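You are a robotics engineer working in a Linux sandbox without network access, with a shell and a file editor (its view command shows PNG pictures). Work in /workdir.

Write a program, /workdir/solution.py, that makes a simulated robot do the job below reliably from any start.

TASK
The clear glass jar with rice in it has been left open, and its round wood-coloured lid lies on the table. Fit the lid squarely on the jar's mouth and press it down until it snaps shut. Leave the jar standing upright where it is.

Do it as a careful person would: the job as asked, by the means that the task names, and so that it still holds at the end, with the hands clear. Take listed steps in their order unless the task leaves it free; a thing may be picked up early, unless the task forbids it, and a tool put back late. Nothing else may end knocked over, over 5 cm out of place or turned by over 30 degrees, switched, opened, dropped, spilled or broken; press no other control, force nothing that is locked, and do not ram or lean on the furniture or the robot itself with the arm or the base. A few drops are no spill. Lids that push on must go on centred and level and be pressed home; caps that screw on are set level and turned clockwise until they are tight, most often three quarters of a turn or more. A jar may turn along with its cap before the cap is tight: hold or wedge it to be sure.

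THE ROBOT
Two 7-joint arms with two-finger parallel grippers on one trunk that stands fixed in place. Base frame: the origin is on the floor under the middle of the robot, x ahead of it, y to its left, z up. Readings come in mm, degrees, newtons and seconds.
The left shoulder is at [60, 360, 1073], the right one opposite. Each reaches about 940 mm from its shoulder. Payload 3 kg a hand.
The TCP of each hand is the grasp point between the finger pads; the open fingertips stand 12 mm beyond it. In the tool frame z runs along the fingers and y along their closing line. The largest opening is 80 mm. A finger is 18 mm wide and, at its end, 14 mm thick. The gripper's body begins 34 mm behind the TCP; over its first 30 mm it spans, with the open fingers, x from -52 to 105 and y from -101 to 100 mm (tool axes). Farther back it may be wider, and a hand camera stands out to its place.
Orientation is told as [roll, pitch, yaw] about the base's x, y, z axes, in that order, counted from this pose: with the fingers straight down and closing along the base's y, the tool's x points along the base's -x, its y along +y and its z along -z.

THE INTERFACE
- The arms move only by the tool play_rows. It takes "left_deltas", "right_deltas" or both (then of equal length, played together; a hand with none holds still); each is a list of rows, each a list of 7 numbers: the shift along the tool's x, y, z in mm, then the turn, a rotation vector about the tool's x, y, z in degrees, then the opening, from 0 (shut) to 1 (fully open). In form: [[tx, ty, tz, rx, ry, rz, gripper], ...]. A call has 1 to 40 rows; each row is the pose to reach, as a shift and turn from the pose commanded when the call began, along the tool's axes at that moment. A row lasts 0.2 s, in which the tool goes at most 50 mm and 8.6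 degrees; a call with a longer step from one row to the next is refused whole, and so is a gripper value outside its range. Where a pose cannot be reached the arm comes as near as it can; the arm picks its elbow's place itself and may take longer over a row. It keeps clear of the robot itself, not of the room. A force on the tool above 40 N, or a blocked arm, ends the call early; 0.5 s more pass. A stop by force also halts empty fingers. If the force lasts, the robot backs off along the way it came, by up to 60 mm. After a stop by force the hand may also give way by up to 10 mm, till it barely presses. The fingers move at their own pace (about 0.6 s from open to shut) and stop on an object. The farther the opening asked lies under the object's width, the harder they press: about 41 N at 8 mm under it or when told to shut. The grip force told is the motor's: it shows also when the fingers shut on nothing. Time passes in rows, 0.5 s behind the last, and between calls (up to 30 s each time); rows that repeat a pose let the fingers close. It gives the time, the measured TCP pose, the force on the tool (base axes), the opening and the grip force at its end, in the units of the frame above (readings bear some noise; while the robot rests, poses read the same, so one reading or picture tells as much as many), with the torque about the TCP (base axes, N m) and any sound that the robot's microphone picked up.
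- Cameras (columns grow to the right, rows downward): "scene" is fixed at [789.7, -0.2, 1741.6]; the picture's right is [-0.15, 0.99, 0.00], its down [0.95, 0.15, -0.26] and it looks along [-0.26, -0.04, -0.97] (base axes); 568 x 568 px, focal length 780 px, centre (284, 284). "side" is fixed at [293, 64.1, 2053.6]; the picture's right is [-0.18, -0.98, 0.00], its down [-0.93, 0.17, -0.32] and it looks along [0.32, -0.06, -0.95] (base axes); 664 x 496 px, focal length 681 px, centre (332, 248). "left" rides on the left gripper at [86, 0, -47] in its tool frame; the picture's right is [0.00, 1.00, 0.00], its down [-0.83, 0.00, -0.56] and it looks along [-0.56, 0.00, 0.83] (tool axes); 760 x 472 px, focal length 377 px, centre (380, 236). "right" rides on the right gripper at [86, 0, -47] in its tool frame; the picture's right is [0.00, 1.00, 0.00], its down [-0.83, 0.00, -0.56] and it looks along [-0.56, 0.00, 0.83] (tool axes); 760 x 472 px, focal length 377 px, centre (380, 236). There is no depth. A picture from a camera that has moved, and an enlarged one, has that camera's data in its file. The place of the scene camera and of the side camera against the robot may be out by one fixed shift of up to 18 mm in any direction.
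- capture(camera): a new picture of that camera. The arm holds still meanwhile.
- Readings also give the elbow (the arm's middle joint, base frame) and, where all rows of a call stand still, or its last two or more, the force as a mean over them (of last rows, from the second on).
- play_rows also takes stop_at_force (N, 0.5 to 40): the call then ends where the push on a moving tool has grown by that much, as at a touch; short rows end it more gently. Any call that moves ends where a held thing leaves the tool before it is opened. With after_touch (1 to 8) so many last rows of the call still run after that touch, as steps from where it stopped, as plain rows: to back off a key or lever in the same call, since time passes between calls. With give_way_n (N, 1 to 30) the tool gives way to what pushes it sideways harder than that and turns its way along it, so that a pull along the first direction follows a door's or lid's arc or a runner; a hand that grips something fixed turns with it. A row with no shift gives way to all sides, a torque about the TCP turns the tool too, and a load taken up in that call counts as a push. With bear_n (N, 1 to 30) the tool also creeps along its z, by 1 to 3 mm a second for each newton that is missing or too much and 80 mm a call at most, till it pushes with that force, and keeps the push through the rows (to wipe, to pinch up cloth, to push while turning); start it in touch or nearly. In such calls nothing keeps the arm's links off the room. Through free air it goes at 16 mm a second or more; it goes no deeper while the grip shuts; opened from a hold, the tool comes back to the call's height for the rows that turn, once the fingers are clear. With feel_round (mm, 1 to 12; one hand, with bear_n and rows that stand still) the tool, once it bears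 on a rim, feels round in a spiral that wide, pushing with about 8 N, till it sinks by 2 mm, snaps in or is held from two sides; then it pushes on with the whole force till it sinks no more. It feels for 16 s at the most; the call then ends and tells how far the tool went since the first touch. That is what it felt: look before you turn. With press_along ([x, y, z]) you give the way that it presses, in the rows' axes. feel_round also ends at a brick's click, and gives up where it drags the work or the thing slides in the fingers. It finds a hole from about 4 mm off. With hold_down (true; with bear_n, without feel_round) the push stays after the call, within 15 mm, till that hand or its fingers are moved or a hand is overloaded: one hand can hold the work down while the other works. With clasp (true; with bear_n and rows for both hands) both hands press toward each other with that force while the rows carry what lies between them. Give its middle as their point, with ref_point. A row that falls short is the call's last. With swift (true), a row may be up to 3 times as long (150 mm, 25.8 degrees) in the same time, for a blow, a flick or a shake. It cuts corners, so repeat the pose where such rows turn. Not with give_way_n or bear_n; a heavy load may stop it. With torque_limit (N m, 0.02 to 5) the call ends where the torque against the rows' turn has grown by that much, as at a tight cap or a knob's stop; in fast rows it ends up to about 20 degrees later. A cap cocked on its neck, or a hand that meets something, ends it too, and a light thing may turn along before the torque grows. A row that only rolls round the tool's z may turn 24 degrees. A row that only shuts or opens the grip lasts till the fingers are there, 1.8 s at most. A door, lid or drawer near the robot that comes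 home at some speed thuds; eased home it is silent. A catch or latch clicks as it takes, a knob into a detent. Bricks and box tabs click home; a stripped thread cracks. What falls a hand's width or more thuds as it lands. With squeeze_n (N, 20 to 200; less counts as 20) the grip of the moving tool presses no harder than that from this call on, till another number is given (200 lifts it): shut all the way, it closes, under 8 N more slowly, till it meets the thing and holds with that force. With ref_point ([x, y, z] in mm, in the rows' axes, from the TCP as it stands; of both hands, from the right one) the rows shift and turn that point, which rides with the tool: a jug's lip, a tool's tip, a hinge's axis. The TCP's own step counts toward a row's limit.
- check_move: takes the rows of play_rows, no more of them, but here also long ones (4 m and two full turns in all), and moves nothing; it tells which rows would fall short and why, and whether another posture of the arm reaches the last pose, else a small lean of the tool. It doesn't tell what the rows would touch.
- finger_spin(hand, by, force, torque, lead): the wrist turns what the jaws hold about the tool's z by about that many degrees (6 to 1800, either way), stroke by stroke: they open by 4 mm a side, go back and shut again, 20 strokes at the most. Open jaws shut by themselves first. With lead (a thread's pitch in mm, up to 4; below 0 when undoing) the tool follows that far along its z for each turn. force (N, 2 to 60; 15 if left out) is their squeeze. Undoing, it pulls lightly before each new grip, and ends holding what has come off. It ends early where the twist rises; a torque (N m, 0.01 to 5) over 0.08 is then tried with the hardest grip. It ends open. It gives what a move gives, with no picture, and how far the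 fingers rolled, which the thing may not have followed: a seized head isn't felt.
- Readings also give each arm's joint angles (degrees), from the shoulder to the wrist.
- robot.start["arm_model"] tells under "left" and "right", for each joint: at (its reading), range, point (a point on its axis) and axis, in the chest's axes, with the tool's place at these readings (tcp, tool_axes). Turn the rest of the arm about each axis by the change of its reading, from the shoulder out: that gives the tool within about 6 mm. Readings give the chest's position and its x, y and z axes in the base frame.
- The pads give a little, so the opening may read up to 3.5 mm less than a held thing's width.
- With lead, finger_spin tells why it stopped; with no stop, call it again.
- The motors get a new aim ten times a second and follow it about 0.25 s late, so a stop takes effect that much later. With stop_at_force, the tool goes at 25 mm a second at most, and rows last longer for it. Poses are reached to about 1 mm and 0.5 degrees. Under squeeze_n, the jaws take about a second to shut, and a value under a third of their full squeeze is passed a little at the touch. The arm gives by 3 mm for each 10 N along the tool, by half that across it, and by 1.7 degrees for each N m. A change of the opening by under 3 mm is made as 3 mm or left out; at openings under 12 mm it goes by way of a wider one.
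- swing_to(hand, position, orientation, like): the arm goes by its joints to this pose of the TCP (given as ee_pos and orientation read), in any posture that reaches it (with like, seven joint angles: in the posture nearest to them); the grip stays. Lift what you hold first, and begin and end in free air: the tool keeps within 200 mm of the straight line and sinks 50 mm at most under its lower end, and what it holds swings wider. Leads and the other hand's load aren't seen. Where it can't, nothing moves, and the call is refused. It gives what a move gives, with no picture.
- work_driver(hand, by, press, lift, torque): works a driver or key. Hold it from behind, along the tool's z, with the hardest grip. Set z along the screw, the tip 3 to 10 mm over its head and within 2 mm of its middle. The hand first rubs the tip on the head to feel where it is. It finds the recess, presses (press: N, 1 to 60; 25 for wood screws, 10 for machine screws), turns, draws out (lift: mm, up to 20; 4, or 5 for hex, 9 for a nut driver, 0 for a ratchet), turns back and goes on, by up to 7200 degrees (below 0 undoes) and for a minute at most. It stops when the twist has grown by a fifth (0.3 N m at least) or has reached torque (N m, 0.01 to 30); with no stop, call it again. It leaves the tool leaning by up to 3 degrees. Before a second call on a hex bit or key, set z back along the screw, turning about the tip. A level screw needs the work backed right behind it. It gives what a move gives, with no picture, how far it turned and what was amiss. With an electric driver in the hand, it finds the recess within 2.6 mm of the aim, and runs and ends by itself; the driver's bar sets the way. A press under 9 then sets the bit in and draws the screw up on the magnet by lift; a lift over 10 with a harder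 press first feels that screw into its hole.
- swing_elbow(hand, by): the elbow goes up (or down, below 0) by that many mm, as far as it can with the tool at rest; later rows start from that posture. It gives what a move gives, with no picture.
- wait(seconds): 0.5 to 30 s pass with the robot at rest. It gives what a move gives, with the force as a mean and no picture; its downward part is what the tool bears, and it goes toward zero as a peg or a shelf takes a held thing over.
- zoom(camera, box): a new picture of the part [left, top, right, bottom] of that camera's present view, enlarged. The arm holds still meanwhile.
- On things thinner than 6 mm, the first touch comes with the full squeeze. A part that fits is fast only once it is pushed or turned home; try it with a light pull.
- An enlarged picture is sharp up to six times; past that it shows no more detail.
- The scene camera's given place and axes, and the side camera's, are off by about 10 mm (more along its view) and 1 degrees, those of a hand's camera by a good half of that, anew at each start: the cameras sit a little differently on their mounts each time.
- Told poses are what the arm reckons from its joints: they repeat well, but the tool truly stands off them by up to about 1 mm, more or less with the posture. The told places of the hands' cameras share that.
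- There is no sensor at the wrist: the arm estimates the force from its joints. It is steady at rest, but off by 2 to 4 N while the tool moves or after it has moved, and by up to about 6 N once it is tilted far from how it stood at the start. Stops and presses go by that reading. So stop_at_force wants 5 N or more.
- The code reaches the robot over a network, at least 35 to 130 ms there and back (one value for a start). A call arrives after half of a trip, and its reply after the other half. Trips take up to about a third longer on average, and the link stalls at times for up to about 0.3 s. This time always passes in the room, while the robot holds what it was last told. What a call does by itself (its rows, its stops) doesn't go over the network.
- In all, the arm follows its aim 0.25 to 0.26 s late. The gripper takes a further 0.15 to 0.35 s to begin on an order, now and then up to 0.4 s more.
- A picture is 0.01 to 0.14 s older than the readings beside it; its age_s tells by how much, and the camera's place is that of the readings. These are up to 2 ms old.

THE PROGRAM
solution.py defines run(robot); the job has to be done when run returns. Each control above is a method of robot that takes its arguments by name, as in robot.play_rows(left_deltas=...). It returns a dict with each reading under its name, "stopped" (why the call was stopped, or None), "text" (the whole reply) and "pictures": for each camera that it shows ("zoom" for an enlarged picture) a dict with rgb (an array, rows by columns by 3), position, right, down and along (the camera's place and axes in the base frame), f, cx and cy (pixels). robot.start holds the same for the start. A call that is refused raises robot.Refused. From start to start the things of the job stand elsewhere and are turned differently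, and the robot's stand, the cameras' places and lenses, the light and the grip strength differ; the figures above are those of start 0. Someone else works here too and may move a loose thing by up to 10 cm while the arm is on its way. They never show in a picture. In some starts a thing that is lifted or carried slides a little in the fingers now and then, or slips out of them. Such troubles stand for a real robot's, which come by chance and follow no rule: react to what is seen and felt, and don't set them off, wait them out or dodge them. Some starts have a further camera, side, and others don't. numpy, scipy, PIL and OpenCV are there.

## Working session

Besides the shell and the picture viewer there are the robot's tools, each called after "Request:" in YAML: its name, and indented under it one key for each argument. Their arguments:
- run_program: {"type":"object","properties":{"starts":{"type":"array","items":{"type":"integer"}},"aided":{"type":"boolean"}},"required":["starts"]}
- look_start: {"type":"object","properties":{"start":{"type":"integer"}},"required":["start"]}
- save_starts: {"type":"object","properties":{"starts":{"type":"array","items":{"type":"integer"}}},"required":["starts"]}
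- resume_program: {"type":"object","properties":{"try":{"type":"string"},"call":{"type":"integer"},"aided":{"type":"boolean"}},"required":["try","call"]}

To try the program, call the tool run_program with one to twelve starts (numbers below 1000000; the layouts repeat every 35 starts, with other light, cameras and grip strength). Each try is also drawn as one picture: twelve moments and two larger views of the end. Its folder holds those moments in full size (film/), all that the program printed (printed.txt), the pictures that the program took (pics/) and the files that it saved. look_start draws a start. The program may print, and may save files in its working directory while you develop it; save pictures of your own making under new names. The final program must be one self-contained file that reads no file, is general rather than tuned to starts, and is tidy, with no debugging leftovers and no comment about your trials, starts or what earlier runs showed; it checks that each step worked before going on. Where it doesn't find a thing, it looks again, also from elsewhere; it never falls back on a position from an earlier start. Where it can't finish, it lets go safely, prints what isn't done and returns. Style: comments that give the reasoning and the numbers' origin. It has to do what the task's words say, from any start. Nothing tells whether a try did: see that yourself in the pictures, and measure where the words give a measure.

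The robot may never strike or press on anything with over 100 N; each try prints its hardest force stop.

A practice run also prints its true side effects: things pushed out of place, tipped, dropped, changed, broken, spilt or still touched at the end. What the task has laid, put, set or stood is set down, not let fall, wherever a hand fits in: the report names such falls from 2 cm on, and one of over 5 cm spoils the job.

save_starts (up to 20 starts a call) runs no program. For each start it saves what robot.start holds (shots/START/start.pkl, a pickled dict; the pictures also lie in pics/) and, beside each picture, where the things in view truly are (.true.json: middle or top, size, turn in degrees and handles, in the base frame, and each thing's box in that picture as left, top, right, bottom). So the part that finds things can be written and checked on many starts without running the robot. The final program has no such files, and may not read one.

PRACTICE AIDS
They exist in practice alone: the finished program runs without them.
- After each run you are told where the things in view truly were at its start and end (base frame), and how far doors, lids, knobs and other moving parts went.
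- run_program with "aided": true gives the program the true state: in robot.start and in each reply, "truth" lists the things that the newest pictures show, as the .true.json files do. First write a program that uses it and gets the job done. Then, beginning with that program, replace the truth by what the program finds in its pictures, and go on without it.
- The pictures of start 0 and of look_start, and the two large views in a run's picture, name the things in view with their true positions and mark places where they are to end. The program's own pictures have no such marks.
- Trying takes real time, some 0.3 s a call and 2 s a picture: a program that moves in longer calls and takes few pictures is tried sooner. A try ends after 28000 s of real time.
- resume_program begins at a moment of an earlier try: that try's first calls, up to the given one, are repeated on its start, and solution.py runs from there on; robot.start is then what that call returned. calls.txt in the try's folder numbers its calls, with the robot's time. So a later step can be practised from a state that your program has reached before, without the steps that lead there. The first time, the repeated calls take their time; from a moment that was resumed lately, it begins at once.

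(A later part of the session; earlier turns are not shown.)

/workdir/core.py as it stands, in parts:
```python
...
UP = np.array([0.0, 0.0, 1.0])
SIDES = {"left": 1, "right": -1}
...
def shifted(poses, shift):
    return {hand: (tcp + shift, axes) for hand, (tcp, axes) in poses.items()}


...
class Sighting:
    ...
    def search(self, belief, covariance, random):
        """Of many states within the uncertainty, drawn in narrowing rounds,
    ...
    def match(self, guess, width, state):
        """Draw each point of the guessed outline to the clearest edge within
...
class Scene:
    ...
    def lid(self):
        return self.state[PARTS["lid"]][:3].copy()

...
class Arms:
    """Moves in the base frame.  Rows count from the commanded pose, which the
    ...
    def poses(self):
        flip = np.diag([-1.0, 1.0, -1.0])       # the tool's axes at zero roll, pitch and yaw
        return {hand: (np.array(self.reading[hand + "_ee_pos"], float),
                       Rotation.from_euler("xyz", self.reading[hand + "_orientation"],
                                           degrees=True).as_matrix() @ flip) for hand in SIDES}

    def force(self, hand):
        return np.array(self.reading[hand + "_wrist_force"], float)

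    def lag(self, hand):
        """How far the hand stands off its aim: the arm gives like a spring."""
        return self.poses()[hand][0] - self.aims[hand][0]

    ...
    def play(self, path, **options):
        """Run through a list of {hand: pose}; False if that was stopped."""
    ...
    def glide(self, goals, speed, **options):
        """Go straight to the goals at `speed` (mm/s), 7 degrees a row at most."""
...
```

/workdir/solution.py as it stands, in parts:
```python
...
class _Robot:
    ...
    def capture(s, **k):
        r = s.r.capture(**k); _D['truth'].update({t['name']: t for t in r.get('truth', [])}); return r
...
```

```bash
cd /workdir && cat dev.py ed.py st.sh; cat runs/014_start111/log.txt | tail -60; cat runs/014_start111/printed.txt | tail -30
```

```text
# ======== development logging only ========
import pickle as _pk, sys as _sys, time as _time, functools as _ft
np.set_printoptions(precision=1, suppress=True, linewidth=200)
_D = dict(truth={}, looks=[])
def _log(*a):
    with open('log.txt', 'a') as f: print(*a, file=f)
def _tr():
    return ' '.join(f"{k[:3]}{[round(c) for c in t['centre']]}t{t.get('tilt')}".replace(' ', '') for k, t in _D['truth'].items() if k in ('lid', 'glass storage jar'))
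def _who():
    f = _sys._getframe(2); names = []
    while f:
        if isinstance(f.f_locals.get('self'), Job) and f.f_code.co_name not in ('attempt', '<genexpr>', '<listcomp>', '_look'): names.append(f.f_code.co_name)
        f = f.f_back
    return '/'.join(names[::-1])
class _Robot:
    def __init__(s, r): s.r = r; s.start = r.start; s.Refused = r.Refused
    def __getattr__(s, k): return getattr(s.r, k)
    def capture(s, **k):
        r = s.r.capture(**k); _D['truth'].update({t['name']: t for t in r.get('truth', [])}); return r
_play = Arms.play
def _play2(s, path, **kw):
    ok = _play(s, path, **kw); r = s.reading
    ex = {k: str(v)[:70] for k, v in r.items() if not k.startswith(('left_', 'right_', 'chest', 'left j', 'right j')) and k not in ('text', 'truth', 'pictures', 'clock', 'stopped')}
    _log(f"{r['clock']:5.1f} {_who()}", *[f"{h[0]} {s.poses()[h][0]} e{s.lag(h)} F{s.force(h)} g{r[h+'_finger_gap']}" for h in path[0]], ex or '')
    return ok
Arms.play = _play2
_fit = Scene.fit
def _fit2(s, pics, thing):
    try: q, chi = _fit(s, pics, thing)
    except OutOfSight:
        _log('      OUT OF SIGHT', _who(), thing); raise
    t = _D['truth'].get('lid' if thing == 'lid' else 'glass storage jar')
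    c = s.lid + 12.5 * turn(s.lid_tilt)[:, 2] if thing == 'lid' else s.jar + 82 * UP
    _log(f"      FIT {_who()} {thing} right #{pics[0].get('n')} {'ok' if q > .6 and chi < 7 else 'NO'} n={len(pics)} q={q:.2f} chi={chi:.1f} {s.state[PARTS[thing]]} err {c - t['centre'] if t else ''}")
    return q, chi
Scene.fit = _fit2
_look0 = Job.look
def _look(self, *a):
    P = _look0(self, *a)
    for p in P:
        p['n'] = len(_D['looks'])
        _D['looks'].append(dict(pic={**p, 'rgb': cv2.imencode('.png', p['rgb'], [cv2.IMWRITE_PNG_COMPRESSION, 1])[1]}, tag=_who(), truth=dict(_D['truth']), state=self.scene.state.copy(), cov=self.scene.covariance.copy(), table=self.scene.table))
    _log('      LOOK', _who(), _tr(), 'felt', self.felt_lid(), 'table %.1f' % self.scene.table)
    return P
Job.look = _look
_run = run
def run(robot):
    try: _run(_Robot(robot))
    finally: _pk.dump(_D['looks'], open('data.pkl', 'wb'))
class Ed:
    def __init__(s,f='core.py'): s.f=f; s.t=open(f).read()
    def rep(s,a,b):
        assert s.t.count(a)==1,(s.t.count(a),a); s.t=s.t.replace(a,b)
    def span(s,a,b,new):
        i=s.t.index(a); j=s.t.index(b,i+1); s.t=s.t[:i]+new+s.t[j:]
    def save(s):
        open(s.f,'w').write(s.t); open('solution.py','w').write(open('core.py').read()+open('dev.py').read())
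# fit statistics of a run number
python - "$@" <<'P'
import sys,glob,re,numpy as np
np.set_printoptions(precision=1,suppress=True,linewidth=200)
S={}
for n in sys.argv[1:]:
  for f in glob.glob(f'runs/{n}_*/log.txt'):
    for l in open(f):
        m=re.search(r'FIT (\S+) (\w+) (\w+) #(\d+) (\w+) n=(\d+) q=(\S+) chi=(\S+) .* err (.*)',l)
        if m: S.setdefault((m[1],m[2]),[]).append((m[5]=='ok',float(m[7]),float(m[8]),m[3]=='right',*([float(x) for x in m[9].strip('[] ').split()] or [np.nan]*3)))
for k,v in S.items():
    v=np.array(v,float); ok=v[:,0]>0; e=v[ok&((v[:,3]>0)|k[0].startswith('press')),4:]
    print(k[0],k[1],f'{ok.sum()}/{len(v)}','q',(np.sort(v[:,1])[:3]*100).round(),round(np.median(v[:,1])*100),'chi',np.sort(v[:,2])[-2:],*(('err',np.nanmean(e,0),np.nanmax(abs(e),0)) if np.isfinite(e).any() else ()))
P
  1.8 survey/go_to_lookout l [ 519.9  170.  1129.6] e[-0.1  0.  -0.4] F[ 1.8 -0.4  1.9] g75.9 r [ 520.1 -169.7 1129.6] e[ 0.1  0.3 -0.4] F[-0.8  1.8  0.3] g75.9 
      LOOK survey gla[689,140,882]t0 lid[700,-120,813]t0 felt None table 800.0
      FIT survey/find_lid lid right #0 ok n=2 q=0.81 chi=1.5 [ 696.7 -116.2  803.8    0.     0.2] err [-3.3  3.8  3.3]
  6.2 pick_up l [ 627.8  -25.2 1016.3] e[-0.4  0.1  0.1] F[ 1.3 -1.  -1. ] g75.9 r [ 729.9 -225.1 1015.7] e[-0.  -0.1 -0.5] F[-1.6  0.4 -0.3] g75.9 
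  7.2 pick_up l [ 660.9  -70.8 1016.1] e[-1.  -0.7 -0.1] F[ 1.9 -1.3  0. ] g75.9 r [ 713.8 -171.5 1015.8] e[ 0.2 -0.  -0.4] F[-1.4  1.4  0. ] g75.9 
      LOOK pick_up gla[689,140,882]t0 lid[700,-120,813]t0 felt None table 800.0
      FIT pick_up/check_lid lid right #2 ok n=2 q=0.77 chi=1.6 [ 701.1 -119.5  800.2    0.1   -0.1] err [ 1.1  0.4 -0.3]
 12.0 pick_up l [665.4 -73.4 923. ] e[-0.9 -0.   0.4] F[ 1.8 -0.7 -0.2] g75.9 r [ 718.  -175.1  922.6] e[-0.  -0.3  0. ] F[-1.7  0.7  0.5] g75.9 
      LOOK pick_up gla[689,140,882]t0 lid[700,-120,813]t0 felt None table 800.0
      FIT pick_up/check_lid lid right #4 ok n=2 q=0.85 chi=1.8 [ 701.7 -120.3  799.3   -0.1   -0.2] err [ 1.7 -0.3 -1.2]
 15.6 pick_up l [666.7 -74.5 856.6] e[-0.2 -0.4 -0.1] F[ 2.  -1.  -0.9] g75.9 r [ 718.2 -175.7  856.8] e[-0.4 -0.1  0.1] F[-1.2  1.   0.5] g75.9 
      LOOK pick_up gla[689,140,882]t0 lid[700,-120,813]t0 felt None table 800.0
      FIT pick_up/check_lid lid right #6 ok n=2 q=0.99 chi=2.1 [ 702.2 -120.6  798.6   -0.3   -0.2] err [ 2.2 -0.6 -1.9]
 17.2 pick_up r [ 705.8 -133.5  851. ] e[-0.4  0.3  0. ] F[-1.9 -0.6 -0.8] g75.9 
 19.8 pick_up r [ 705.9 -133.9  841. ] e[0. 0. 0.] F[-2.2  0.4 -0.3] g75.9 {'stopped in row 10 (right hand)': 'the force on the tool changed by as much as was asked; the commanded p'}
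 20.7 pick_up r [ 706.  -133.8  840.8] e[0.1 0.1 2.8] F[-4.6 -0.2  5.2] g75.9 
 21.7 pick_up r [ 706.1 -133.8  847.5] e[ 0.2  0.1 -0.5] F[-1.7  0.7 -0.2] g75.9 
 22.9 pick_up l [667.3 -74.2 848.6] e[-0.1  0.3  0.3] F[ 2.4 -1.  -0.8] g75.9 r [ 719.5 -175.   847.8] e[ 0.4  0.9 -0.5] F[-1.2  1.6 -0.4] g75.9 
 24.4 pick_up l [667.1 -74.8 823.5] e[-0.3 -0.3  0.2] F[ 2.  -0.8  0.2] g75.9 r [ 719.9 -175.7  822.9] e[ 0.8  0.2 -0.4] F[-1.5  0.4  1.1] g75.9 
      LOOK pick_up gla[689,140,882]t0 lid[700,-120,813]t0 felt None table 800.9
      FIT pick_up/check_lid lid right #8 ok n=2 q=0.86 chi=1.2 [ 702.4 -120.4  800.9    0.    -0. ] err [ 2.4 -0.4  0.4]
 26.9 pick_up/grip l [678.  -86.7 823. ] e[-1.6  3.5 -0.3] F[-7.2  9.7  1.8] g77.0 r [ 717.4 -163.3  824. ] e[ 4.  -6.8  0.7] F[ 6.8 -9.4 -0.5] g77.0 
 27.7 pick_up/grip l [678.1 -86.9 823. ] e[-1.5  3.3 -0.8] F[-7.1  9.4  1.8] g77.0 r [ 717.5 -163.3  823.7] e[ 4.1 -6.8  0.9] F[ 5.4 -9.7 -0.2] g77.0 
      LOOK pick_up gla[689,140,882]t0 lid[705,-121,813]t1 felt [ 705.  -121.7  800.9   -0.5   -0.5] table 800.9
      FIT pick_up/see_held_lid lid right #10 ok n=2 q=0.93 chi=1.2 [ 705.2 -121.7  801.7   -0.6   -0.7] err [ 0.  -0.6  1.2]
 31.2 bring_to_jar/carry l [677.9 -85.7 957.7] e[0. 0. 0.] F[ 0.6  1.3 -0.2] g74.3 r [ 718.4 -164.3  960.8] e[0. 0. 0.] F[ 0.1 -0.6 -0.5] g76.4 {'stopped in row 10 (left hand)': 'the held thing left the tool; the commanded pose is now the measured o'}
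Setback: the lid left the fingertips, or a hand was stopped, while carrying.
Setback: row 1 steps farther than a row can; nothing moved.
Setback: row 1 steps farther than a row can; nothing moved.
Setback: row 1 steps farther than a row can; nothing moved.
Setback: row 1 steps farther than a row can; nothing moved.
Setback: row 1 steps farther than a row can; nothing moved.
Setback: row 1 steps farther than a row can; nothing moved.
Setback: row 1 steps farther than a row can; nothing moved.
Setback: row 1 steps farther than a row can; nothing moved.
Setback: row 1 steps farther than a row can; nothing moved.
Setback: row 1 steps farther than a row can; nothing moved.
Setback: row 1 steps farther than a row can; nothing moved.
While drawing back: row 1 steps farther than a row can; nothing moved.
Not done: the jar is not shut (row 1 steps farther than a row can; nothing moved).
```

```bash
cd /workdir && sed -n 900,1010p core.py; cat runs/014_start111/calls.txt | tail -30 | cut -c1-300; ls runs/014_start111 runs/014_start111/film
```

```text
    def let_go(self):
        """Relax the arms where they stand, so that they drag nothing, then part
        them.  The robot halts when a held thing leaves a hand, hence the repeats."""
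        arms, standing = self.arms, self.arms.poses()
        self.hold = None
        arms.glide(standing, 10)
        parted = {hand: (tcp - 14 * np.cross(axes[:, 1], UP), axes)
                  for hand, (tcp, axes) in standing.items()}
        if not any(arms.glide(parted, 20) for _ in range(3)):
            raise Setback("the hands could not part")

    def lies_square(self):
        """Look from both sides at how the lid lies on the jar.  With one edge
        of the plug up on the rim it would be 4 mm high and 5 degrees off level."""
        scene, arms = self.scene, self.arms
        centre = scene.jar + (SEAT + CLASP_HEIGHT + 10) * UP
        facing, lean = plan_hold(centre)
        if apart(arms.aims["left"][0], centre) > 100 or arms.aims["left"][0][2] > centre[2] + 50:
            arms.move(clasp(centre + 70 * UP, facing, lean, 100))
        arms.move(clasp(centre, facing, lean, 70), 80)
        if not scene.locate(self.look(), "lid", [*scene.lid, 0, 0], [4, 4, 3, 4, 4]):
            raise Setback("the lid does not show on the jar")
        return scene.lid[2] < scene.table + SEAT + 2.5 and np.linalg.norm(scene.lid_tilt) < 2.5

    def take_again(self):
        print("The lid lies askew on the jar; taking it up again.")
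        facing, lean = plan_hold(self.scene.lid + CLASP_HEIGHT * UP)
        self.grip(facing, lean)

    # ---- pressing it home

    def press(self):
        """Press the lid's middle with shut fingers while the other hand watches."""
        scene, arms = self.scene, self.arms
        top = scene.lid + LID_HEIGHT * UP
        how = plan_fingertips([top])
        if how is None:
            raise Setback("the lid on the jar is out of reach")
        hand, azimuth, lean = how
        watcher, = set(SIDES) - {hand}
        arms.move(clasp(top + 40 * UP, *plan_hold(top), 110))
        inward = -60 * SIDES[watcher]
        arms.move({watcher: hand_pose(top + 25 * UP - 160 * heading(inward), inward, 40)})
        arms.gaps[hand] = 0.0
        arms.move({hand: hand_pose(top + 40 * UP, azimuth, lean, LOWEST_EDGE)})
        arms.move({hand: hand_pose(top + 8 * UP, azimuth, lean, LOWEST_EDGE)}, 50)
        self.check_lid(self.look([watcher]))
        unloaded = arms.force(hand)
        loose = arms.touch(hand, 16)

        # Each 3 mm add about 5 N.  A push fit takes up to 24 N, and the robot stops
        # at 40.  The bending arm also pushes sideways, which could tip the jar;
        # yielding by 0.2 mm/N, about the arm's own give, takes that out.
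        for _ in range(10):
            push = arms.force(hand) - unloaded
            if push[2] > (20 if arms.snapped else 30):
                break
            step = np.r_[0.2 * push[:2], -3]
            if not arms.glide(shifted({hand: arms.aims[hand]}, step), 10):
                break
        arms.glide({hand: arms.poses()[hand]}, 20)
        arms.move(shifted({hand: arms.aims[hand]}, 60 * UP), 80)
        if not arms.snapped:
            raise Setback("no snap was heard")
        if (not scene.locate(self.look([watcher]), "lid", [*scene.lid, 0, 0], [2, 2, 2, 2, 2])
                or scene.lid[2] > loose - LID_HEIGHT + 1.5 or np.linalg.norm(scene.lid_tilt) > 2.5):
            raise Setback("the lid does not show level and home after the snap")

    # ---- leaving

    def withdraw(self):
        """Let go, and lift the hands straight up until all of them is over the jar's top."""
        if self.hold is not None:
            self.let_go()
        clear = self.scene.table + 280
        low = {hand: (at_height(tcp, clear), axes)
               for hand, (tcp, axes) in self.arms.aims.items() if tcp[2] < clear}
        if low:
            self.arms.move(low, 120)

    def leave(self):
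        """End with empty hands well away; a lid still held is set down first."""
        if self.felt_lid() is not None and self.taken_from is not None:
            place, posture = self.taken_from[:3], self.taken_from[3:]
            height = self.scene.table + 260
            self.carry(at_height(self.hold, height), *self.hold[3:])
            self.carry(at_height(place, height), *posture)
            self.carry(place, *posture, stop_at_force=10)
        self.withdraw()
        self.go_to_lookout(*LOOKOUTS[0])


def run(robot):
    job, shut, trouble = Job(robot), False, "the lid could not be placed"
    for _ in range(12):
        try:
            shut = job.attempt()
        except (Setback, robot.Refused) as setback:
            trouble = str(setback)
            print(f"Setback: {trouble}.")
        if shut:
            break
    try:
        job.leave()
    except (Setback, robot.Refused) as setback:
        print(f"While drawing back: {setback}.")
    print("The lid has snapped shut on the jar." if shut
          else f"Not done: the jar is not shut ({trouble}).")
1 1.8 s play_rows
2 1.9 s capture
3 1.9 s capture
4 6.2 s play_rows
5 7.2 s play_rows
6 7.2 s capture
7 7.3 s capture
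8 12.0 s play_rows
9 12.0 s capture
10 12.1 s capture
11 15.6 s play_rows
12 15.7 s capture
13 15.8 s capture
14 17.2 s play_rows
15 19.8 s play_rows
16 20.7 s play_rows
17 21.7 s play_rows
18 22.9 s play_rows
19 24.4 s play_rows
20 24.5 s capture
21 24.6 s capture
22 26.9 s play_rows
23 27.7 s play_rows
24 27.8 s capture
25 27.9 s capture
26 31.2 s play_rows
runs/014_start111:
calls.txt
data.pkl
film
film.png
log.txt
pics
printed.txt
solution.py

runs/014_start111/film:
00_0s.png
01_6s.png
02_6s.png
03_12s.png
04_12s.png
05_17s.png
06_17s.png
07_23s.png
08_23s.png
09_31s.png
10_31s.png
11_32s.png
```

View /workdir/runs/014_start111/film.png

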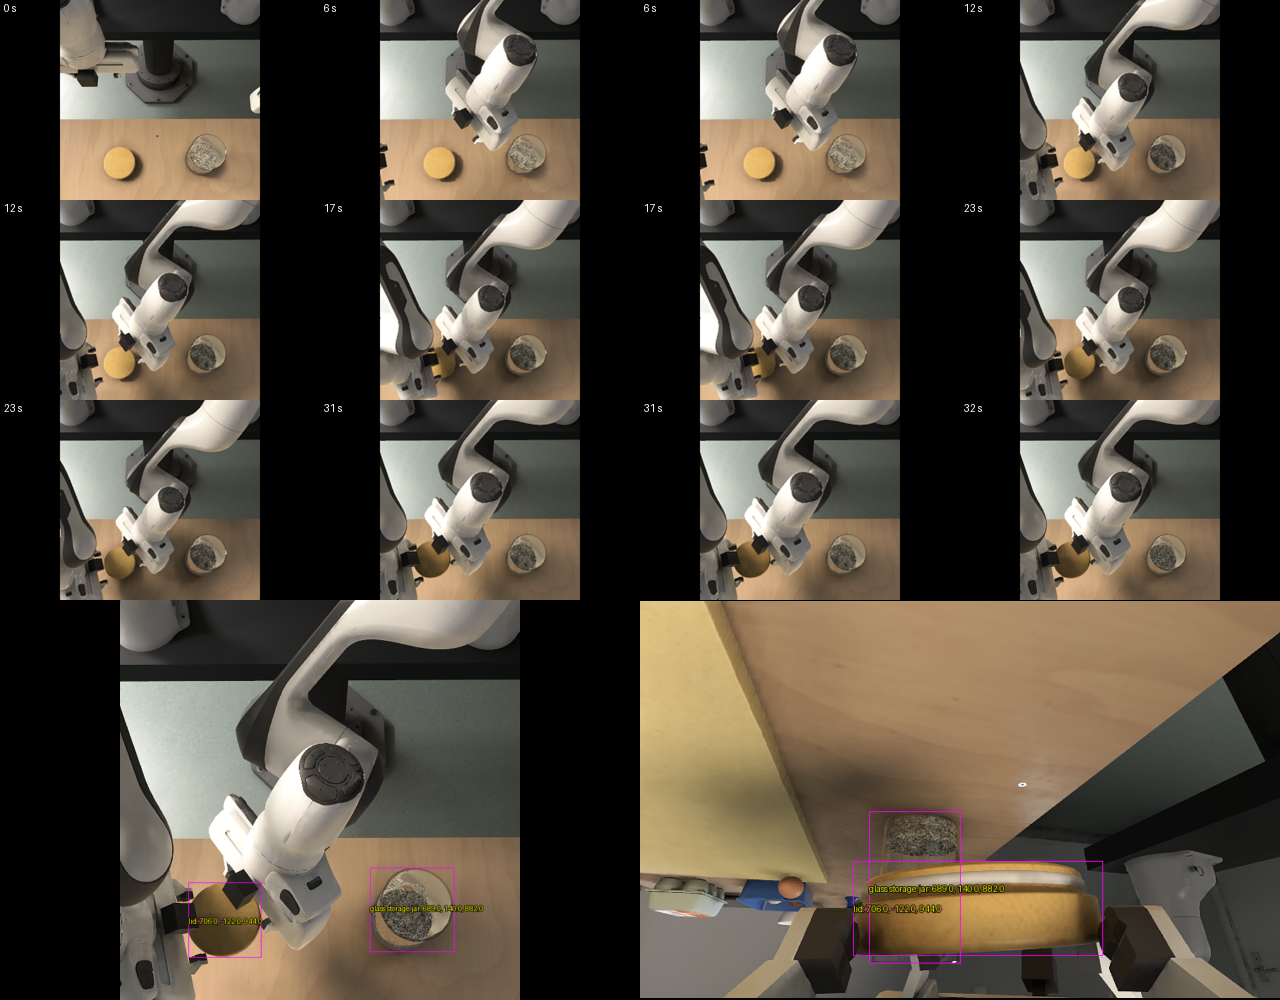

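```bash
cd /workdir && grep -h "left the tool" runs/01[234]*/log.txt | cut -c1-230 | head -20; grep -c "left the tool" runs/01[34]*/log.txt; ls runs | head -80; ls *.py
```

```text
 71.5 set_in/let_go l [760.2  60.1 977.2] e[0. 0. 0.] F[-3.   2.   1.2] g75.1 r [760.9 -38.7 978.5] e[0. 0. 0.] F[2.4 0.2 2.2] g75.1 {'stopped in row 3 (left hand)': 'the held thing left the tool; the commanded pose is now the mea
 49.8 set_in/let_go l [642.7 224.1 979.2] e[0. 0. 0.] F[ 1.2 -0.7 -1.2] g75.6 r [645.9 125.2 982.1] e[0. 0. 0.] F[ 2.4  0.  -1.4] g72.8 {'stopped in row 3 (left hand)': 'the held thing left the tool; the commanded pose is now the 
 70.1 set_in/let_go l [749.  256.8 979.8] e[0. 0. 0.] F[-0.4  0.4  0.2] g75.8 r [704.3 178.9 977.8] e[0. 0. 0.] F[ 0.7 -1.8  0.2] g76.0 {'stopped in row 5 (right hand)': 'the held thing left the tool; the commanded pose is now the
 71.3 set_in/let_go l [841.8 212.8 971.3] e[0. 0. 0.] F[1.8 0.5 0.4] g75.0 r [820.  113.1 971.5] e[0. 0. 0.] F[-2.   1.5  2.1] g75.0 {'stopped in row 3 (right hand)': 'the held thing left the tool; the commanded pose is now the me
 70.5 set_in/let_go l [596.  151.3 979.3] e[0. 0. 0.] F[ 1.2  1.  -0.3] g75.1 r [594.1  55.1 979. ] e[0. 0. 0.] F[-0.6  0.4  1. ] g75.1 {'stopped in row 3 (left hand)': 'the held thing left the tool; the commanded pose is now the 
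109.4 set_in/let_go l [677.7  45.7 980.2] e[0. 0. 0.] F[ 1.   1.4 -1.7] g76.0 r [677.  -42.9 983.1] e[0. 0. 0.] F[ 0.3 -1.3 -0.2] g76.2 {'stopped in row 3 (left hand)': 'the held thing left the tool; the commanded pose is now the 
 71.6 set_in/let_go l [656.  141.5 981.4] e[0. 0. 0.] F[-1.6 -0.1 -1.6] g75.7 r [655.9  49.7 980.5] e[0. 0. 0.] F[ 1.2 -2.2  0.1] g75.9 {'stopped in row 3 (right hand)': 'the held thing left the tool; the commanded pose is now the
 70.1 set_in/let_go l [734.  269.1 978.7] e[0. 0. 0.] F[0.6 1.  1.1] g75.8 r [695.2 182.8 977.3] e[0. 0. 0.] F[-2.6  3.4 -1.2] g73.2 {'stopped in row 4 (right hand)': 'the held thing left the tool; the commanded pose is now the me
 70.5 set_in/let_go l [799.5  78.9 974.2] e[0. 0. 0.] F[ 1.6 -2.   2.6] g76.0 r [794.5 -15.1 977.1] e[0. 0. 0.] F[-0.4 -1.8 -0.2] g75.1 {'stopped in row 1 (left hand)': 'the held thing left the tool; the commanded pose is now the 
 48.7 set_in/let_go l [797.8 178.4 975.1] e[0. 0. 0.] F[ 0.6  4.9 -1.6] g66.9 r [778.9  84.6 978. ] e[0. 0. 0.] F[ 0.1 -5.3  1.1] g76.6 {'stopped in row 4 (left hand)': 'the held thing left the tool; the commanded pose is now the 
 71.4 set_in/let_go l [728.4  88.3 979.4] e[0. 0. 0.] F[ 3.7 -1.2  2.1] g75.9 r [728.7 -13.7 978.8] e[0. 0. 0.] F[ 0.1  1.3 -0.6] g75.9 {'stopped in row 3 (left hand)': 'the held thing left the tool; the commanded pose is now the 
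 46.0 set_in/let_go l [716.4 165.7 981. ] e[0. 0. 0.] F[1.2 1.3 1.2] g76.0 r [716.2  77.9 978.6] e[0. 0. 0.] F[-0.5 -1.6  1.3] g75.8 {'stopped in row 4 (left hand)': 'the held thing left the tool; the commanded pose is now the mea
 48.2 set_in/let_go l [604.8 208.  978.7] e[0. 0. 0.] F[-1.1  0.2 -0.2] g75.9 r [606.9 106.3 981.5] e[0. 0. 0.] F[-1.2 -1.6  0.9] g75.9 {'stopped in row 3 (left hand)': 'the held thing left the tool; the commanded pose is now the 
 90.2 set_in/let_go l [747.7 247.4 976.5] e[0. 0. 0.] F[-0.1 -0.8  2.1] g75.7 r [695.9 161.6 979.6] e[0. 0. 0.] F[0.4 3.4 0.2] g75.7 {'stopped in row 3 (left hand)': 'the held thing left the tool; the commanded pose is now the mea
 75.0 set_in/let_go l [639.6 101.8 978.9] e[0. 0. 0.] F[1.  1.8 0.1] g76.0 r [639.2  -0.2 977. ] e[0. 0. 0.] F[ 0.1 -0.7 -0.2] g76.0 {'stopped in row 3 (left hand)': 'the held thing left the tool; the commanded pose is now the mea
 81.9 set_in/let_go l [592.9 154.5 976.1] e[0. 0. 0.] F[ 1.1 -2.8  1.1] g76.0 r [593.8  52.3 978. ] e[0. 0. 0.] F[ 0.6 -1.1 -1.2] g76.0 {'stopped in row 3 (left hand)': 'the held thing left the tool; the commanded pose is now the 
110.5 leave/withdraw/let_go l [ 650.4 -201.   828.2] e[0. 0. 0.] F[ 0.3  2.  -2.9] g76.0 r [ 721.7 -272.3  826.4] e[0. 0. 0.] F[-1.2  1.1 -1. ] g76.0 {'stopped in row 3 (left hand)': 'the held thing left the tool; the commanded po
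 71.3 set_in/let_go l [751.  242.9 976.8] e[0. 0. 0.] F[-0.7  0.2  2.4] g73.1 r [698.6 166.6 978.5] e[0. 0. 0.] F[-0.7  1.6 -0.5] g75.9 {'stopped in row 5 (right hand)': 'the held thing left the tool; the commanded pose is now the
 69.7 set_in/let_go l [841.4 213.9 970.7] e[0. 0. 0.] F[-0.7 -1.2 -1.8] g76.0 r [821.9 111.2 971.6] e[0. 0. 0.] F[-0.8 -1.3  0.4] g76.0 {'stopped in row 3 (left hand)': 'the held thing left the tool; the commanded pose is now the 
 96.3 set_in/let_go l [594.6 155.7 975.9] e[0. 0. 0.] F[ 0.1 -4.5  1.4] g76.0 r [594.4  52.4 978.9] e[0. 0. 0.] F[-0.2  0.2 -0.9] g76.0 {'heard': 'snap', 'stopped in row 3 (left hand)': 'the held thing left the tool; the commanded
runs/013_start100/log.txt:1
runs/013_start101/log.txt:1
runs/013_start102/log.txt:1
runs/013_start103/log.txt:1
runs/013_start104/log.txt:1
runs/013_start105/log.txt:1
runs/013_start106/log.txt:1
runs/013_start107/log.txt:1
runs/013_start108/log.txt:1
runs/013_start109/log.txt:0
runs/013_start110/log.txt:1
runs/013_start9/log.txt:1
runs/014_start107/log.txt:1
runs/014_start109/log.txt:1
runs/014_start110/log.txt:1
runs/014_start111/log.txt:1
runs/014_start112/log.txt:1
runs/014_start113/log.txt:1
runs/014_start114/log.txt:1
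runs/014_start9/log.txt:1
003_start1
004_start1
005_start1
006_start1
006_start2
006_start3
006_start4
007_start11
007_start12
007_start13
007_start14
007_start15
007_start16
007_start17
007_start5
007_start6
007_start7
007_start8
007_start9
008_start14
009_start18
009_start19
009_start20
009_start21
009_start22
009_start23
009_start39
009_start40
009_start47
009_start67
009_start68
009_start69
010_start2
010_start21
011_start18
011_start20
012_start12
012_start18
012_start21
012_start4
012_start5
012_start9
013_start100
013_start101
013_start102
013_start103
013_start104
013_start105
013_start106
013_start107
013_start108
013_start109
013_start110
013_start9
014_start107
014_start109
014_start110
014_start111
014_start112
014_start113
014_start114
014_start9
aided.py
base.py
coarse.py
collect.py
core.py
dev.py
drag.py
ed.py
est.py
mont.py
motion.py
refit.py
show.py
solution.py
t1.py
t2.py
t3.py
t3b.py
t4.py
t5.py
t6.py
t7.py
t8.py
tools_truth.py
```

```bash
cd /workdir && cat > x1.py <<'E'

np.set_printoptions(precision=1, suppress=True, linewidth=200)
def show(a, tag):
    r = a.reading
    t = [x for x in r.get('truth', []) if x['name'] == 'lid']
    print(tag, r['clock'], r['stopped'], *[f"{h[0]} {a.poses()[h][0]} F{a.force(h)} g{r[h+'_finger_gap']} gf{r[h+'_grip_force']}" for h in SIDES], t and (t[0]['centre'], t[0].get('tilt')))
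def run(robot):
    a = Arms(robot); a.gaps = dict.fromkeys(SIDES, 76.0)
    show(a, 'start')
    rows = 2 + int(202.5 / 14)
    parts = np.arange(1, rows + 1) / rows
    base = dict(a.aims)
    a.play([shifted(base, 202.5 * (p - 0.1 * np.sin(2 * np.pi * p)) * UP) for p in parts])
    show(a, 'lift'); print(a.reading['text'][:1500])
    ins = {h: (tcp + 7 * np.cross(axes[:, 1], UP), axes) for h, (tcp, axes) in a.aims.items()}
    a.glide(ins, 50); show(a, 'squeeze')
    for h in SIDES:
        r = robot.capture(camera=h)
    print([(x['centre'], x.get('tilt')) for x in r.get('truth', []) if x['name'] == 'lid'])
    for i in range(3):
        a.glide(shifted(a.aims, 30 * UP), 50); show(a, 'up')
        r = robot.capture(camera='left')
        print([(x['centre'], x.get('tilt')) for x in r.get('truth', []) if x['name'] == 'lid'])
E
cat core.py x1.py > solution.py
```

```text
(no output)
```

Request:
resume_program:
  try: "014_start111"
  call: 25
  aided: true

```text
start 111: the program ran to its end; ended at 37 s after 10 calls; force stops 0; side effects: jar/cap is still touched; picture: runs/015_start111/film.png
truly, at the start (base frame, mm): glass storage jar middle [689.0, 140.0, 882.0], turned 19.0 degrees; lid middle [700.0, -120.0, 813.0], turned -90.0 degrees
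truly, at the end (base frame, mm): glass storage jar middle [689.0, 140.0, 882.0], turned 19.0 degrees; lid middle [708.0, -122.0, 1102.0], turned -87.0 degrees
start 27.9 None l [677.8 -86.9 822.9] F[-7.3  9.6  1.7] g77.0 gf4.7 r [ 717.8 -163.3  823.8] F[ 5.7 -9.9 -0.2] g77.0 gf4.5 ([705.0, -121.0, 813.0], 1)
lift 31.8 None l [ 678.3  -85.9 1025. ] F[-4.6  7.6 -0.6] g76.4 gf6.0 r [ 718.  -162.7 1025.9] F[ 5.2 -8.2 -0.6] g77.0 gf4.8 ([705.0, -121.0, 1013.0], 0)
clock: 31.8
left_ee_pos: [678.3, -85.9, 1025.0]
left_orientation: [-0.1, -29.6, -52.5]
left_wrist_force: [-4.6, 7.6, -0.6]
left_torque: [0.34, 0.13, 0.1]
left_finger_gap: 76.4
left_grip_force: 6.0
left_joint angles: [21.8, 29.2, 15.3, 95.7, 4.3, 27.9, -22.5]
left_elbow: [259.9, 257.1, 1310.0]
right_ee_pos: [718.0, -162.7, 1025.9]
right_orientation: [-0.3, -29.7, 106.7]
right_wrist_force: [5.2, -8.2, -0.6]
right_torque: [0.06, -0.02, -0.12]
right_finger_gap: 77.0
right_grip_force: 4.8
right_joint angles: [10.6, 29.0, -1.5, 86.3, 32.0, 71.6, -109.6]
right_elbow: [282.0, -321.0, 1310.0]
left joints allow a turn about the tool's z of: [220.0, -160.0]
right joints allow a turn about the tool's z of: [230.0, -100.0]
chest position: [0.0, -0.0, 1073.1]
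chest axes: [[1.0, 0.0, -0.0001], [0.0, 1.0, 0.0], [0.0001, 0.0, 1.0]]
squeeze 32.5 None l [ 680.7  -88.2 1024.7] F[-12.5  19.1  -0.8] g76.4 gf6.2 r [ 719.6 -164.  1027.9] F[ 12.6 -17.7   0.6] g78.0 gf8.8 ([708.0, -123.0, 1014.0], 1)
[([708.0, -123.0, 1013.0], 2)]
up 34.1 None l [ 681.1  -88.4 1053.8] F[-12.1  18.   -1.8] g76.4 gf6.9 r [ 719.9 -164.3 1057.3] F[ 11.8 -18.4   0.3] g78.2 gf13.5 ([708.0, -123.0, 1043.0], 2)
[([708.0, -123.0, 1043.0], 2)]
up 35.5 None l [ 681.5  -88.4 1084.6] F[-13.   17.9  -2.4] g77.5 gf11.7 r [ 719.6 -163.4 1087.8] F[ 12.9 -18.4   0.7] g78.2 gf13.3 ([708.0, -123.0, 1072.0], 3)
[([708.0, -123.0, 1072.0], 3)]
up 37.0 None l [ 681.1  -87.8 1114.5] F[-13.3  18.2  -1.8] g77.5 gf11.5 r [ 719.8 -163.2 1117.4] F[ 14.1 -19.3   0. ] g78.2 gf12.9 ([708.0, -122.0, 1102.0], 3)
[([708.0, -122.0, 1102.0], 3)]
```

```bash
cd /workdir && python - <<'P'
import glob,re,numpy as np
for f in sorted(glob.glob('runs/01[1234]_*/log.txt')):
    out=[];felt=None
    for l in open(f):
        m=re.search(r'felt \[(.*?)\]',l)
        if m: felt=np.array(m[1].split(),float)
        m=re.search(r'see_held_lid lid.*?chi=\S+ \[(.*?)\]',l)
        if m and felt is not None:
            d=np.array(m[1].split(),float)-felt; out.append(f'<{d[2]:.0f},{np.hypot(*d[3:]):.0f}>')
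        if re.match(r'\s*[\d.]+ \S*(carry|grip|steer)',l):
            g=re.findall(r' g([\d.]+)',l); F=re.findall(r'F\[(.*?)\]',l)
            F=[np.array(x.split(),float) for x in F]
            out.append(f"{g[0][1:]}/{g[1][1:]}:{np.linalg.norm(F[0]-F[1])/2:.0f}")
    print(f[5:-8],' '.join(out)[:220])
P
```

```text
011_start18 6.2/5.9:2 6.2/5.9:2 5.9/5.9:3 6.2/5.9:3 5.9/5.9:4 6.2/5.9:2 5.9/5.9:3 6.2/5.9:2 5.9/5.9:3 5.9/5.9:3 5.9/5.9:2 5.9/5.9:1
011_start20 5.9/5.9:1 7.1/7.1:15 7.1/7.4:15 7.4/7.4:11 <-1,2> <-0,2> 7.4/7.1:11 <0,1> <-1,1> 7.4/7.1:10 <-1,3> <-0,3> 7.1/7.4:10 <-1,2> <-0,2> 7.1/7.4:10 <-0,3> <-0,3>
012_start12 7.7/7.7:16 <1,1> <1,1> 8.1/8.1:13 7.7/8.1:12 <0,1> <1,1> 7.7/8.1:11 <0,1> <0,1> 7.7/8.1:11 <0,1> <0,1> 7.7/8.1:11 <1,1> <1,1>
012_start18 6.7/7.3:14 <1,0> <0,1> 7.8/7.6:12 8.1/7.6:12 <-2,1> <-2,1> 7.8/7.6:10 <-3,0> <-3,1> 7.8/7.6:12 <-2,0> <-2,1> 7.8/7.6:12 <-2,0> <-2,1>
012_start21 7.0/7.2:12 <2,3> <0,3> 7.2/7.2:13 7.5/7.5:13 <-1,1> <-0,0> 7.5/7.5:14 <-1,1> <-0,1> 7.8/7.5:13 <-1,0> <-0,1> 7.8/7.5:14 <-1,1> <-1,1>
012_start4 7.0/7.0:12 <1,1> <-0,1> 7.0/7.3:12 7.3/7.3:11 <-0,0> <-0,0> 7.3/7.3:11 <-0,0> <-0,0> 7.3/7.3:12 <-0,1> <-0,0> 7.3/7.5:12 <-0,0> <-0,0>
012_start5 7.7/7.7:13 <0,0> <0,0> 8.1/8.1:13 8.1/8.1:14 <-0,1> <-0,1> 8.1/8.1:13 <-0,1> <-0,1> 8.1/8.1:14 <-0,1> <-0,1> 8.1/8.1:13 <-0,1> <-0,1>
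012_start9 7.2/7.5:17 <1,2> <1,2> 7.4/7.8:17 7.5/7.4:13 <-4,2> <-1,2> 7.5/7.4:13 7.5/7.4:13 <-4,3> <-1,2> 7.5/7.4:13 7.5/7.4:13 <-4,3> <-4,3> 7.5/7.4:13 7.5/7.4:13 <-4,3> <-1,2> 7.5/7.4:13 7.5/7.4:13 <-4,3> <-1,2> 7.5/7.4:13 7.5/7.
013_start100 7.0/7.0:15 7.2/7.0:14 <1,1> 8.1/8.3:14 7.2/7.0:12 <-2,0> 7.2/7.0:13 <-2,1> 7.2/7.0:11 <-2,1> 7.2/7.0:13 <-1,1>
013_start101 7.5/7.3:11 7.5/7.3:11 <-0,1> 7.5/7.3:10 7.3/7.0:13 <-1,1> 7.3/7.0:12 <-0,1> 7.3/7.0:11 <-1,1> 7.3/7.0:12 <-0,1>
013_start102 7.4/7.6:12 7.4/7.7:11 <-0,1> 7.7/7.5:11 7.7/7.0:8 <-1,1> 7.7/6.8:7 <-0,2> 7.6/6.8:8 <-0,1> 7.7/6.8:8 <-0,1>
013_start103 7.1/8.1:13 7.1/8.1:12 <-0,0> 7.1/9.0:14 7.0/7.5:14 <-2,1> 7.0/7.7:12 <-1,2> 7.0/7.7:11 <-1,2> 7.0/7.7:11 <-1,2>
013_start104 7.2/7.0:13 7.2/7.2:14 <0,0> 7.2/7.5:14 7.2/7.2:11 <1,1> 7.2/7.2:9 <0,1> 7.2/7.2:11 <1,1> 7.2/7.2:10 <0,2>
013_start105 8.0/7.5:14 8.0/7.8:14 <0,1> 9.2/8.6:12 7.0/7.0:10 <-1,2> 7.0/7.0:9 <-1,1> 7.0/7.0:9 <-1,2> 7.0/7.0:9 <-1,2>
013_start106 6.8/7.1:14 6.8/7.1:15 <0,3> 7.1/7.7:13 8.0/7.7:13 <-1,2> 8.0/7.7:12 <-1,1> 8.0/7.7:12 <-1,1> 8.0/7.7:13 <-1,1>
013_start107 6.3/6.4:9 6.3/6.4:10 <0,2> 6.4/6.6:9 7.1/7.0:14 <0,3> 7.1/7.0:14 7.1/7.0:14 <0,2> 7.1/7.1:16 <-0,1> 7.1/7.1:17 <0,2> 7.3/7.1:17 <0,1>
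013_start108 7.0/7.0:17 7.0/7.0:16 <0,1> 7.0/7.4:18 7.4/7.4:17 <-0,1> 7.4/7.4:16 <-0,1> 7.4/7.4:16 <-0,1> 7.4/7.4:15 <-0,1>
013_start109 
013_start110 6.9/7.0:12 6.9/7.0:11 <1,1> 7.2/7.6:14 7.4/7.6:10 <1,0> 7.6/7.6:9 <1,0> 7.6/7.6:10 7.6/7.6:11 <1,0> 7.6/7.6:11 <0,0> 7.6/7.6:10 <1,0> 7.6/7.6:11 <1,0>
013_start9 7.0/7.2:14 7.0/7.2:13 <-0,0> 8.1/7.7:18 7.5/7.5:13 <-2,2> 7.5/7.5:12 7.5/7.5:12 <-2,2> 7.5/7.5:12 7.5/7.5:12 <-2,2> 7.5/7.5:12 <-2,2> 7.5/7.5:10 7.5/7.5:13 <-2,2> 7.5/7.5:13 7.5/7.5:13 <-2,2> 7.5/7.5:13 7.5/7.5:13 <-2,2>
014_start107 7.0/6.4:8 7.0/6.4:7 <1,2> 7.1/6.7:10 7.3/6.9:12 <1,2> 7.3/7.0:16 <1,1> 7.3/7.0:15 <1,1> 7.3/7.1:16 <1,1>
014_start109 7.0/7.0:11 7.0/7.0:11 <0,1> 7.2/7.3:10 7.7/7.5:12 <0,1> 7.8/7.9:11 <0,1> 7.9/7.9:11 <0,1> 7.9/7.9:11 <-0,1>
014_start110 6.9/6.9:12 6.9/7.2:11 <1,2> 7.2/7.6:14 7.4/7.4:9 <1,1> 7.6/7.6:10 <1,1> 7.6/7.6:11 <1,1> 7.6/7.6:10 <1,1>
014_start111 7.0/7.0:12 7.0/7.0:11 <1,0> 4.3/6.4:1
014_start112 7.6/7.3:12 7.8/7.3:13 <0,0> 8.3/8.1:11 7.8/8.3:12 <0,0> 7.8/8.3:9 <0,0> 7.8/8.3:11 <0,0> 7.8/8.3:10 <0,0>
014_start113 7.8/7.5:13 8.0/7.8:13 <0,0> 8.3/8.3:12 7.8/8.0:7 <0,0> 7.8/8.3:7 <0,0> 7.5/8.3:9 <0,1> 7.8/8.3:8 <1,1>
014_start114 7.5/7.3:16 7.5/7.3:15 <0,1> 7.5/7.9:18 7.3/7.5:11 <1,1> 7.3/7.5:13 <1,1> 7.3/7.5:13 <1,1> 7.3/7.5:12 <1,1>
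014_start9 7.0/7.0:12 7.0/7.1:12 <2,3> 7.2/8.0:15 7.2/7.4:11 <3,0> 7.2/7.4:11 <3,0> 7.2/7.4:10 <3,0> 7.2/7.4:12 <2,0>
```

```bash
cd /workdir && cat > x1.py <<'E'

np.set_printoptions(precision=1, suppress=True, linewidth=200)
def show(a, tag):
    r = a.reading
    t = [x for x in r.get('truth', []) if x['name'] == 'lid']
    z = np.mean([a.poses()[h][0][2] for h in SIDES])
    print(tag, r['clock'], r['stopped'] or '', *[f"{h[0]} e{a.lag(h)} g{r[h+'_finger_gap']} gf{r[h+'_grip_force']}" for h in SIDES], 'F%.0f' % np.linalg.norm((a.force('left')-a.force('right'))/2), t and ('%.0f %.1f' % (z, z - t[0]['centre'][2]), t[0].get('tilt')))
def run(robot):
    a = Arms(robot); a.gaps = dict.fromkeys(SIDES, 76.0)
    show(a, 'start')
    for i in range(10):
        a.glide(shifted(a.aims, 20 * UP), 30); show(a, 'up')
    for d in (-150, 150, -150, 150):
        rows = 2 + int(abs(d) / 14)
        parts = np.arange(1, rows + 1) / rows
        base = dict(a.aims)
        a.play([shifted(base, d * (p - 0.1 * np.sin(2 * np.pi * p)) * UP) for p in parts])
        show(a, 'fast')
E
cat core.py x1.py > solution.py
```

```text
(no output)
```

Request:
resume_program:
  try: "014_start111"
  call: 25
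  aided: true

```text
start 111: the program ran to its end; ended at 54 s after 14 calls; force stops 0; side effects: none; picture: runs/016_start111/film.png
truly, at the start (base frame, mm): glass storage jar middle [689.0, 140.0, 882.0], turned 19.0 degrees; lid middle [700.0, -120.0, 813.0], turned -90.0 degrees
truly, at the end (base frame, mm): glass storage jar middle [689.0, 140.0, 882.0], turned 19.0 degrees; lid middle [644.0, -47.0, 813.0], turned -59.0 degrees; small foam sheet middle [1059.0, -354.0, 802.0], turned -90.0 degrees
start 27.9  l e[0. 0. 0.] g77.0 gf4.2 r e[0. 0. 0.] g77.0 gf4.7 F12 ('823 10.3', 1)
up 29.4  l e[-0.1  0.1 -1.2] g77.0 gf4.5 r e[ 0.   0.3 -0.6] g77.3 gf4.4 F9 ('842 10.5', 2)
up 30.7  l e[ 0.3 -0.4 -1.2] g80.0 gf0.0 r e[-0.6  0.6 -0.1] g77.3 gf5.0 F9 ('863 9.7', 2)
up 32.3 stopped in row 4 (left hand): the held thing left the tool; the commanded pose is now the measured one l e[0. 0. 0.] g75.9 gf1.2 r e[0. 0. 0.] g76.1 gf1.1 F2 ('877 10.4', 3)
up 33.7  l e[-0.2 -0.5  0.5] g76.1 gf0.8 r e[ 0.4  0.1 -0.3] g76.4 gf1.3 F3 ('897 10.5', 3)
up 35.0  l e[-0.1 -0.5  0.5] g76.1 gf0.9 r e[ 0.3 -0.1  0. ] g76.4 gf1.1 F2 ('918 10.6', 3)
up 36.4  l e[ 0.  -0.3  0.9] g76.1 gf0.9 r e[0.3 0.1 0.3] g76.4 gf1.2 F2 ('938 11.0', 3)
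up 37.8  l e[-0.2 -0.4  1.1] g76.1 gf1.1 r e[0.3 0.2 0.8] g76.4 gf0.6 F3 ('958 11.3', 3)
up 39.1  l e[-0.3 -0.1  0.5] g76.1 gf1.1 r e[0.5 0.4 0.2] g76.4 gf0.5 F3 ('978 10.7', 3)
up 40.5  l e[-0.1 -0.3  1.3] g76.1 gf1.3 r e[0.4 0.1 0.1] g76.4 gf1.6 F2 ('998 11.0', 2)
up 41.9  l e[ 0.3 -0.1  1.6] g76.1 gf1.2 r e[0.6 0.2 0.5] g76.1 gf1.3 F2 ('1018 12.4', 1)
fast 44.9  l e[0.  0.1 0.9] g76.1 gf1.3 r e[0.5 0.5 0.6] g76.4 gf1.2 F2 ('868 13.1', 2)
fast 47.8  l e[-0.2 -0.6  0.9] g76.1 gf0.9 r e[ 0.2 -0.5  0.3] g76.4 gf1.9 F2 ('1018 15.0', 0)
fast 50.8  l e[-0.5 -0.3  0.7] g76.1 gf1.4 r e[-0.2 -0.1  0.1] g76.4 gf1.9 F3 ('868 14.8', 0)
fast 53.8  l e[-0.4 -0.7  1. ] g75.9 gf0.0 r e[ 0.1  0.4 -0.3] g75.9 gf0.0 F2 ('1018 204.7', 0)
```

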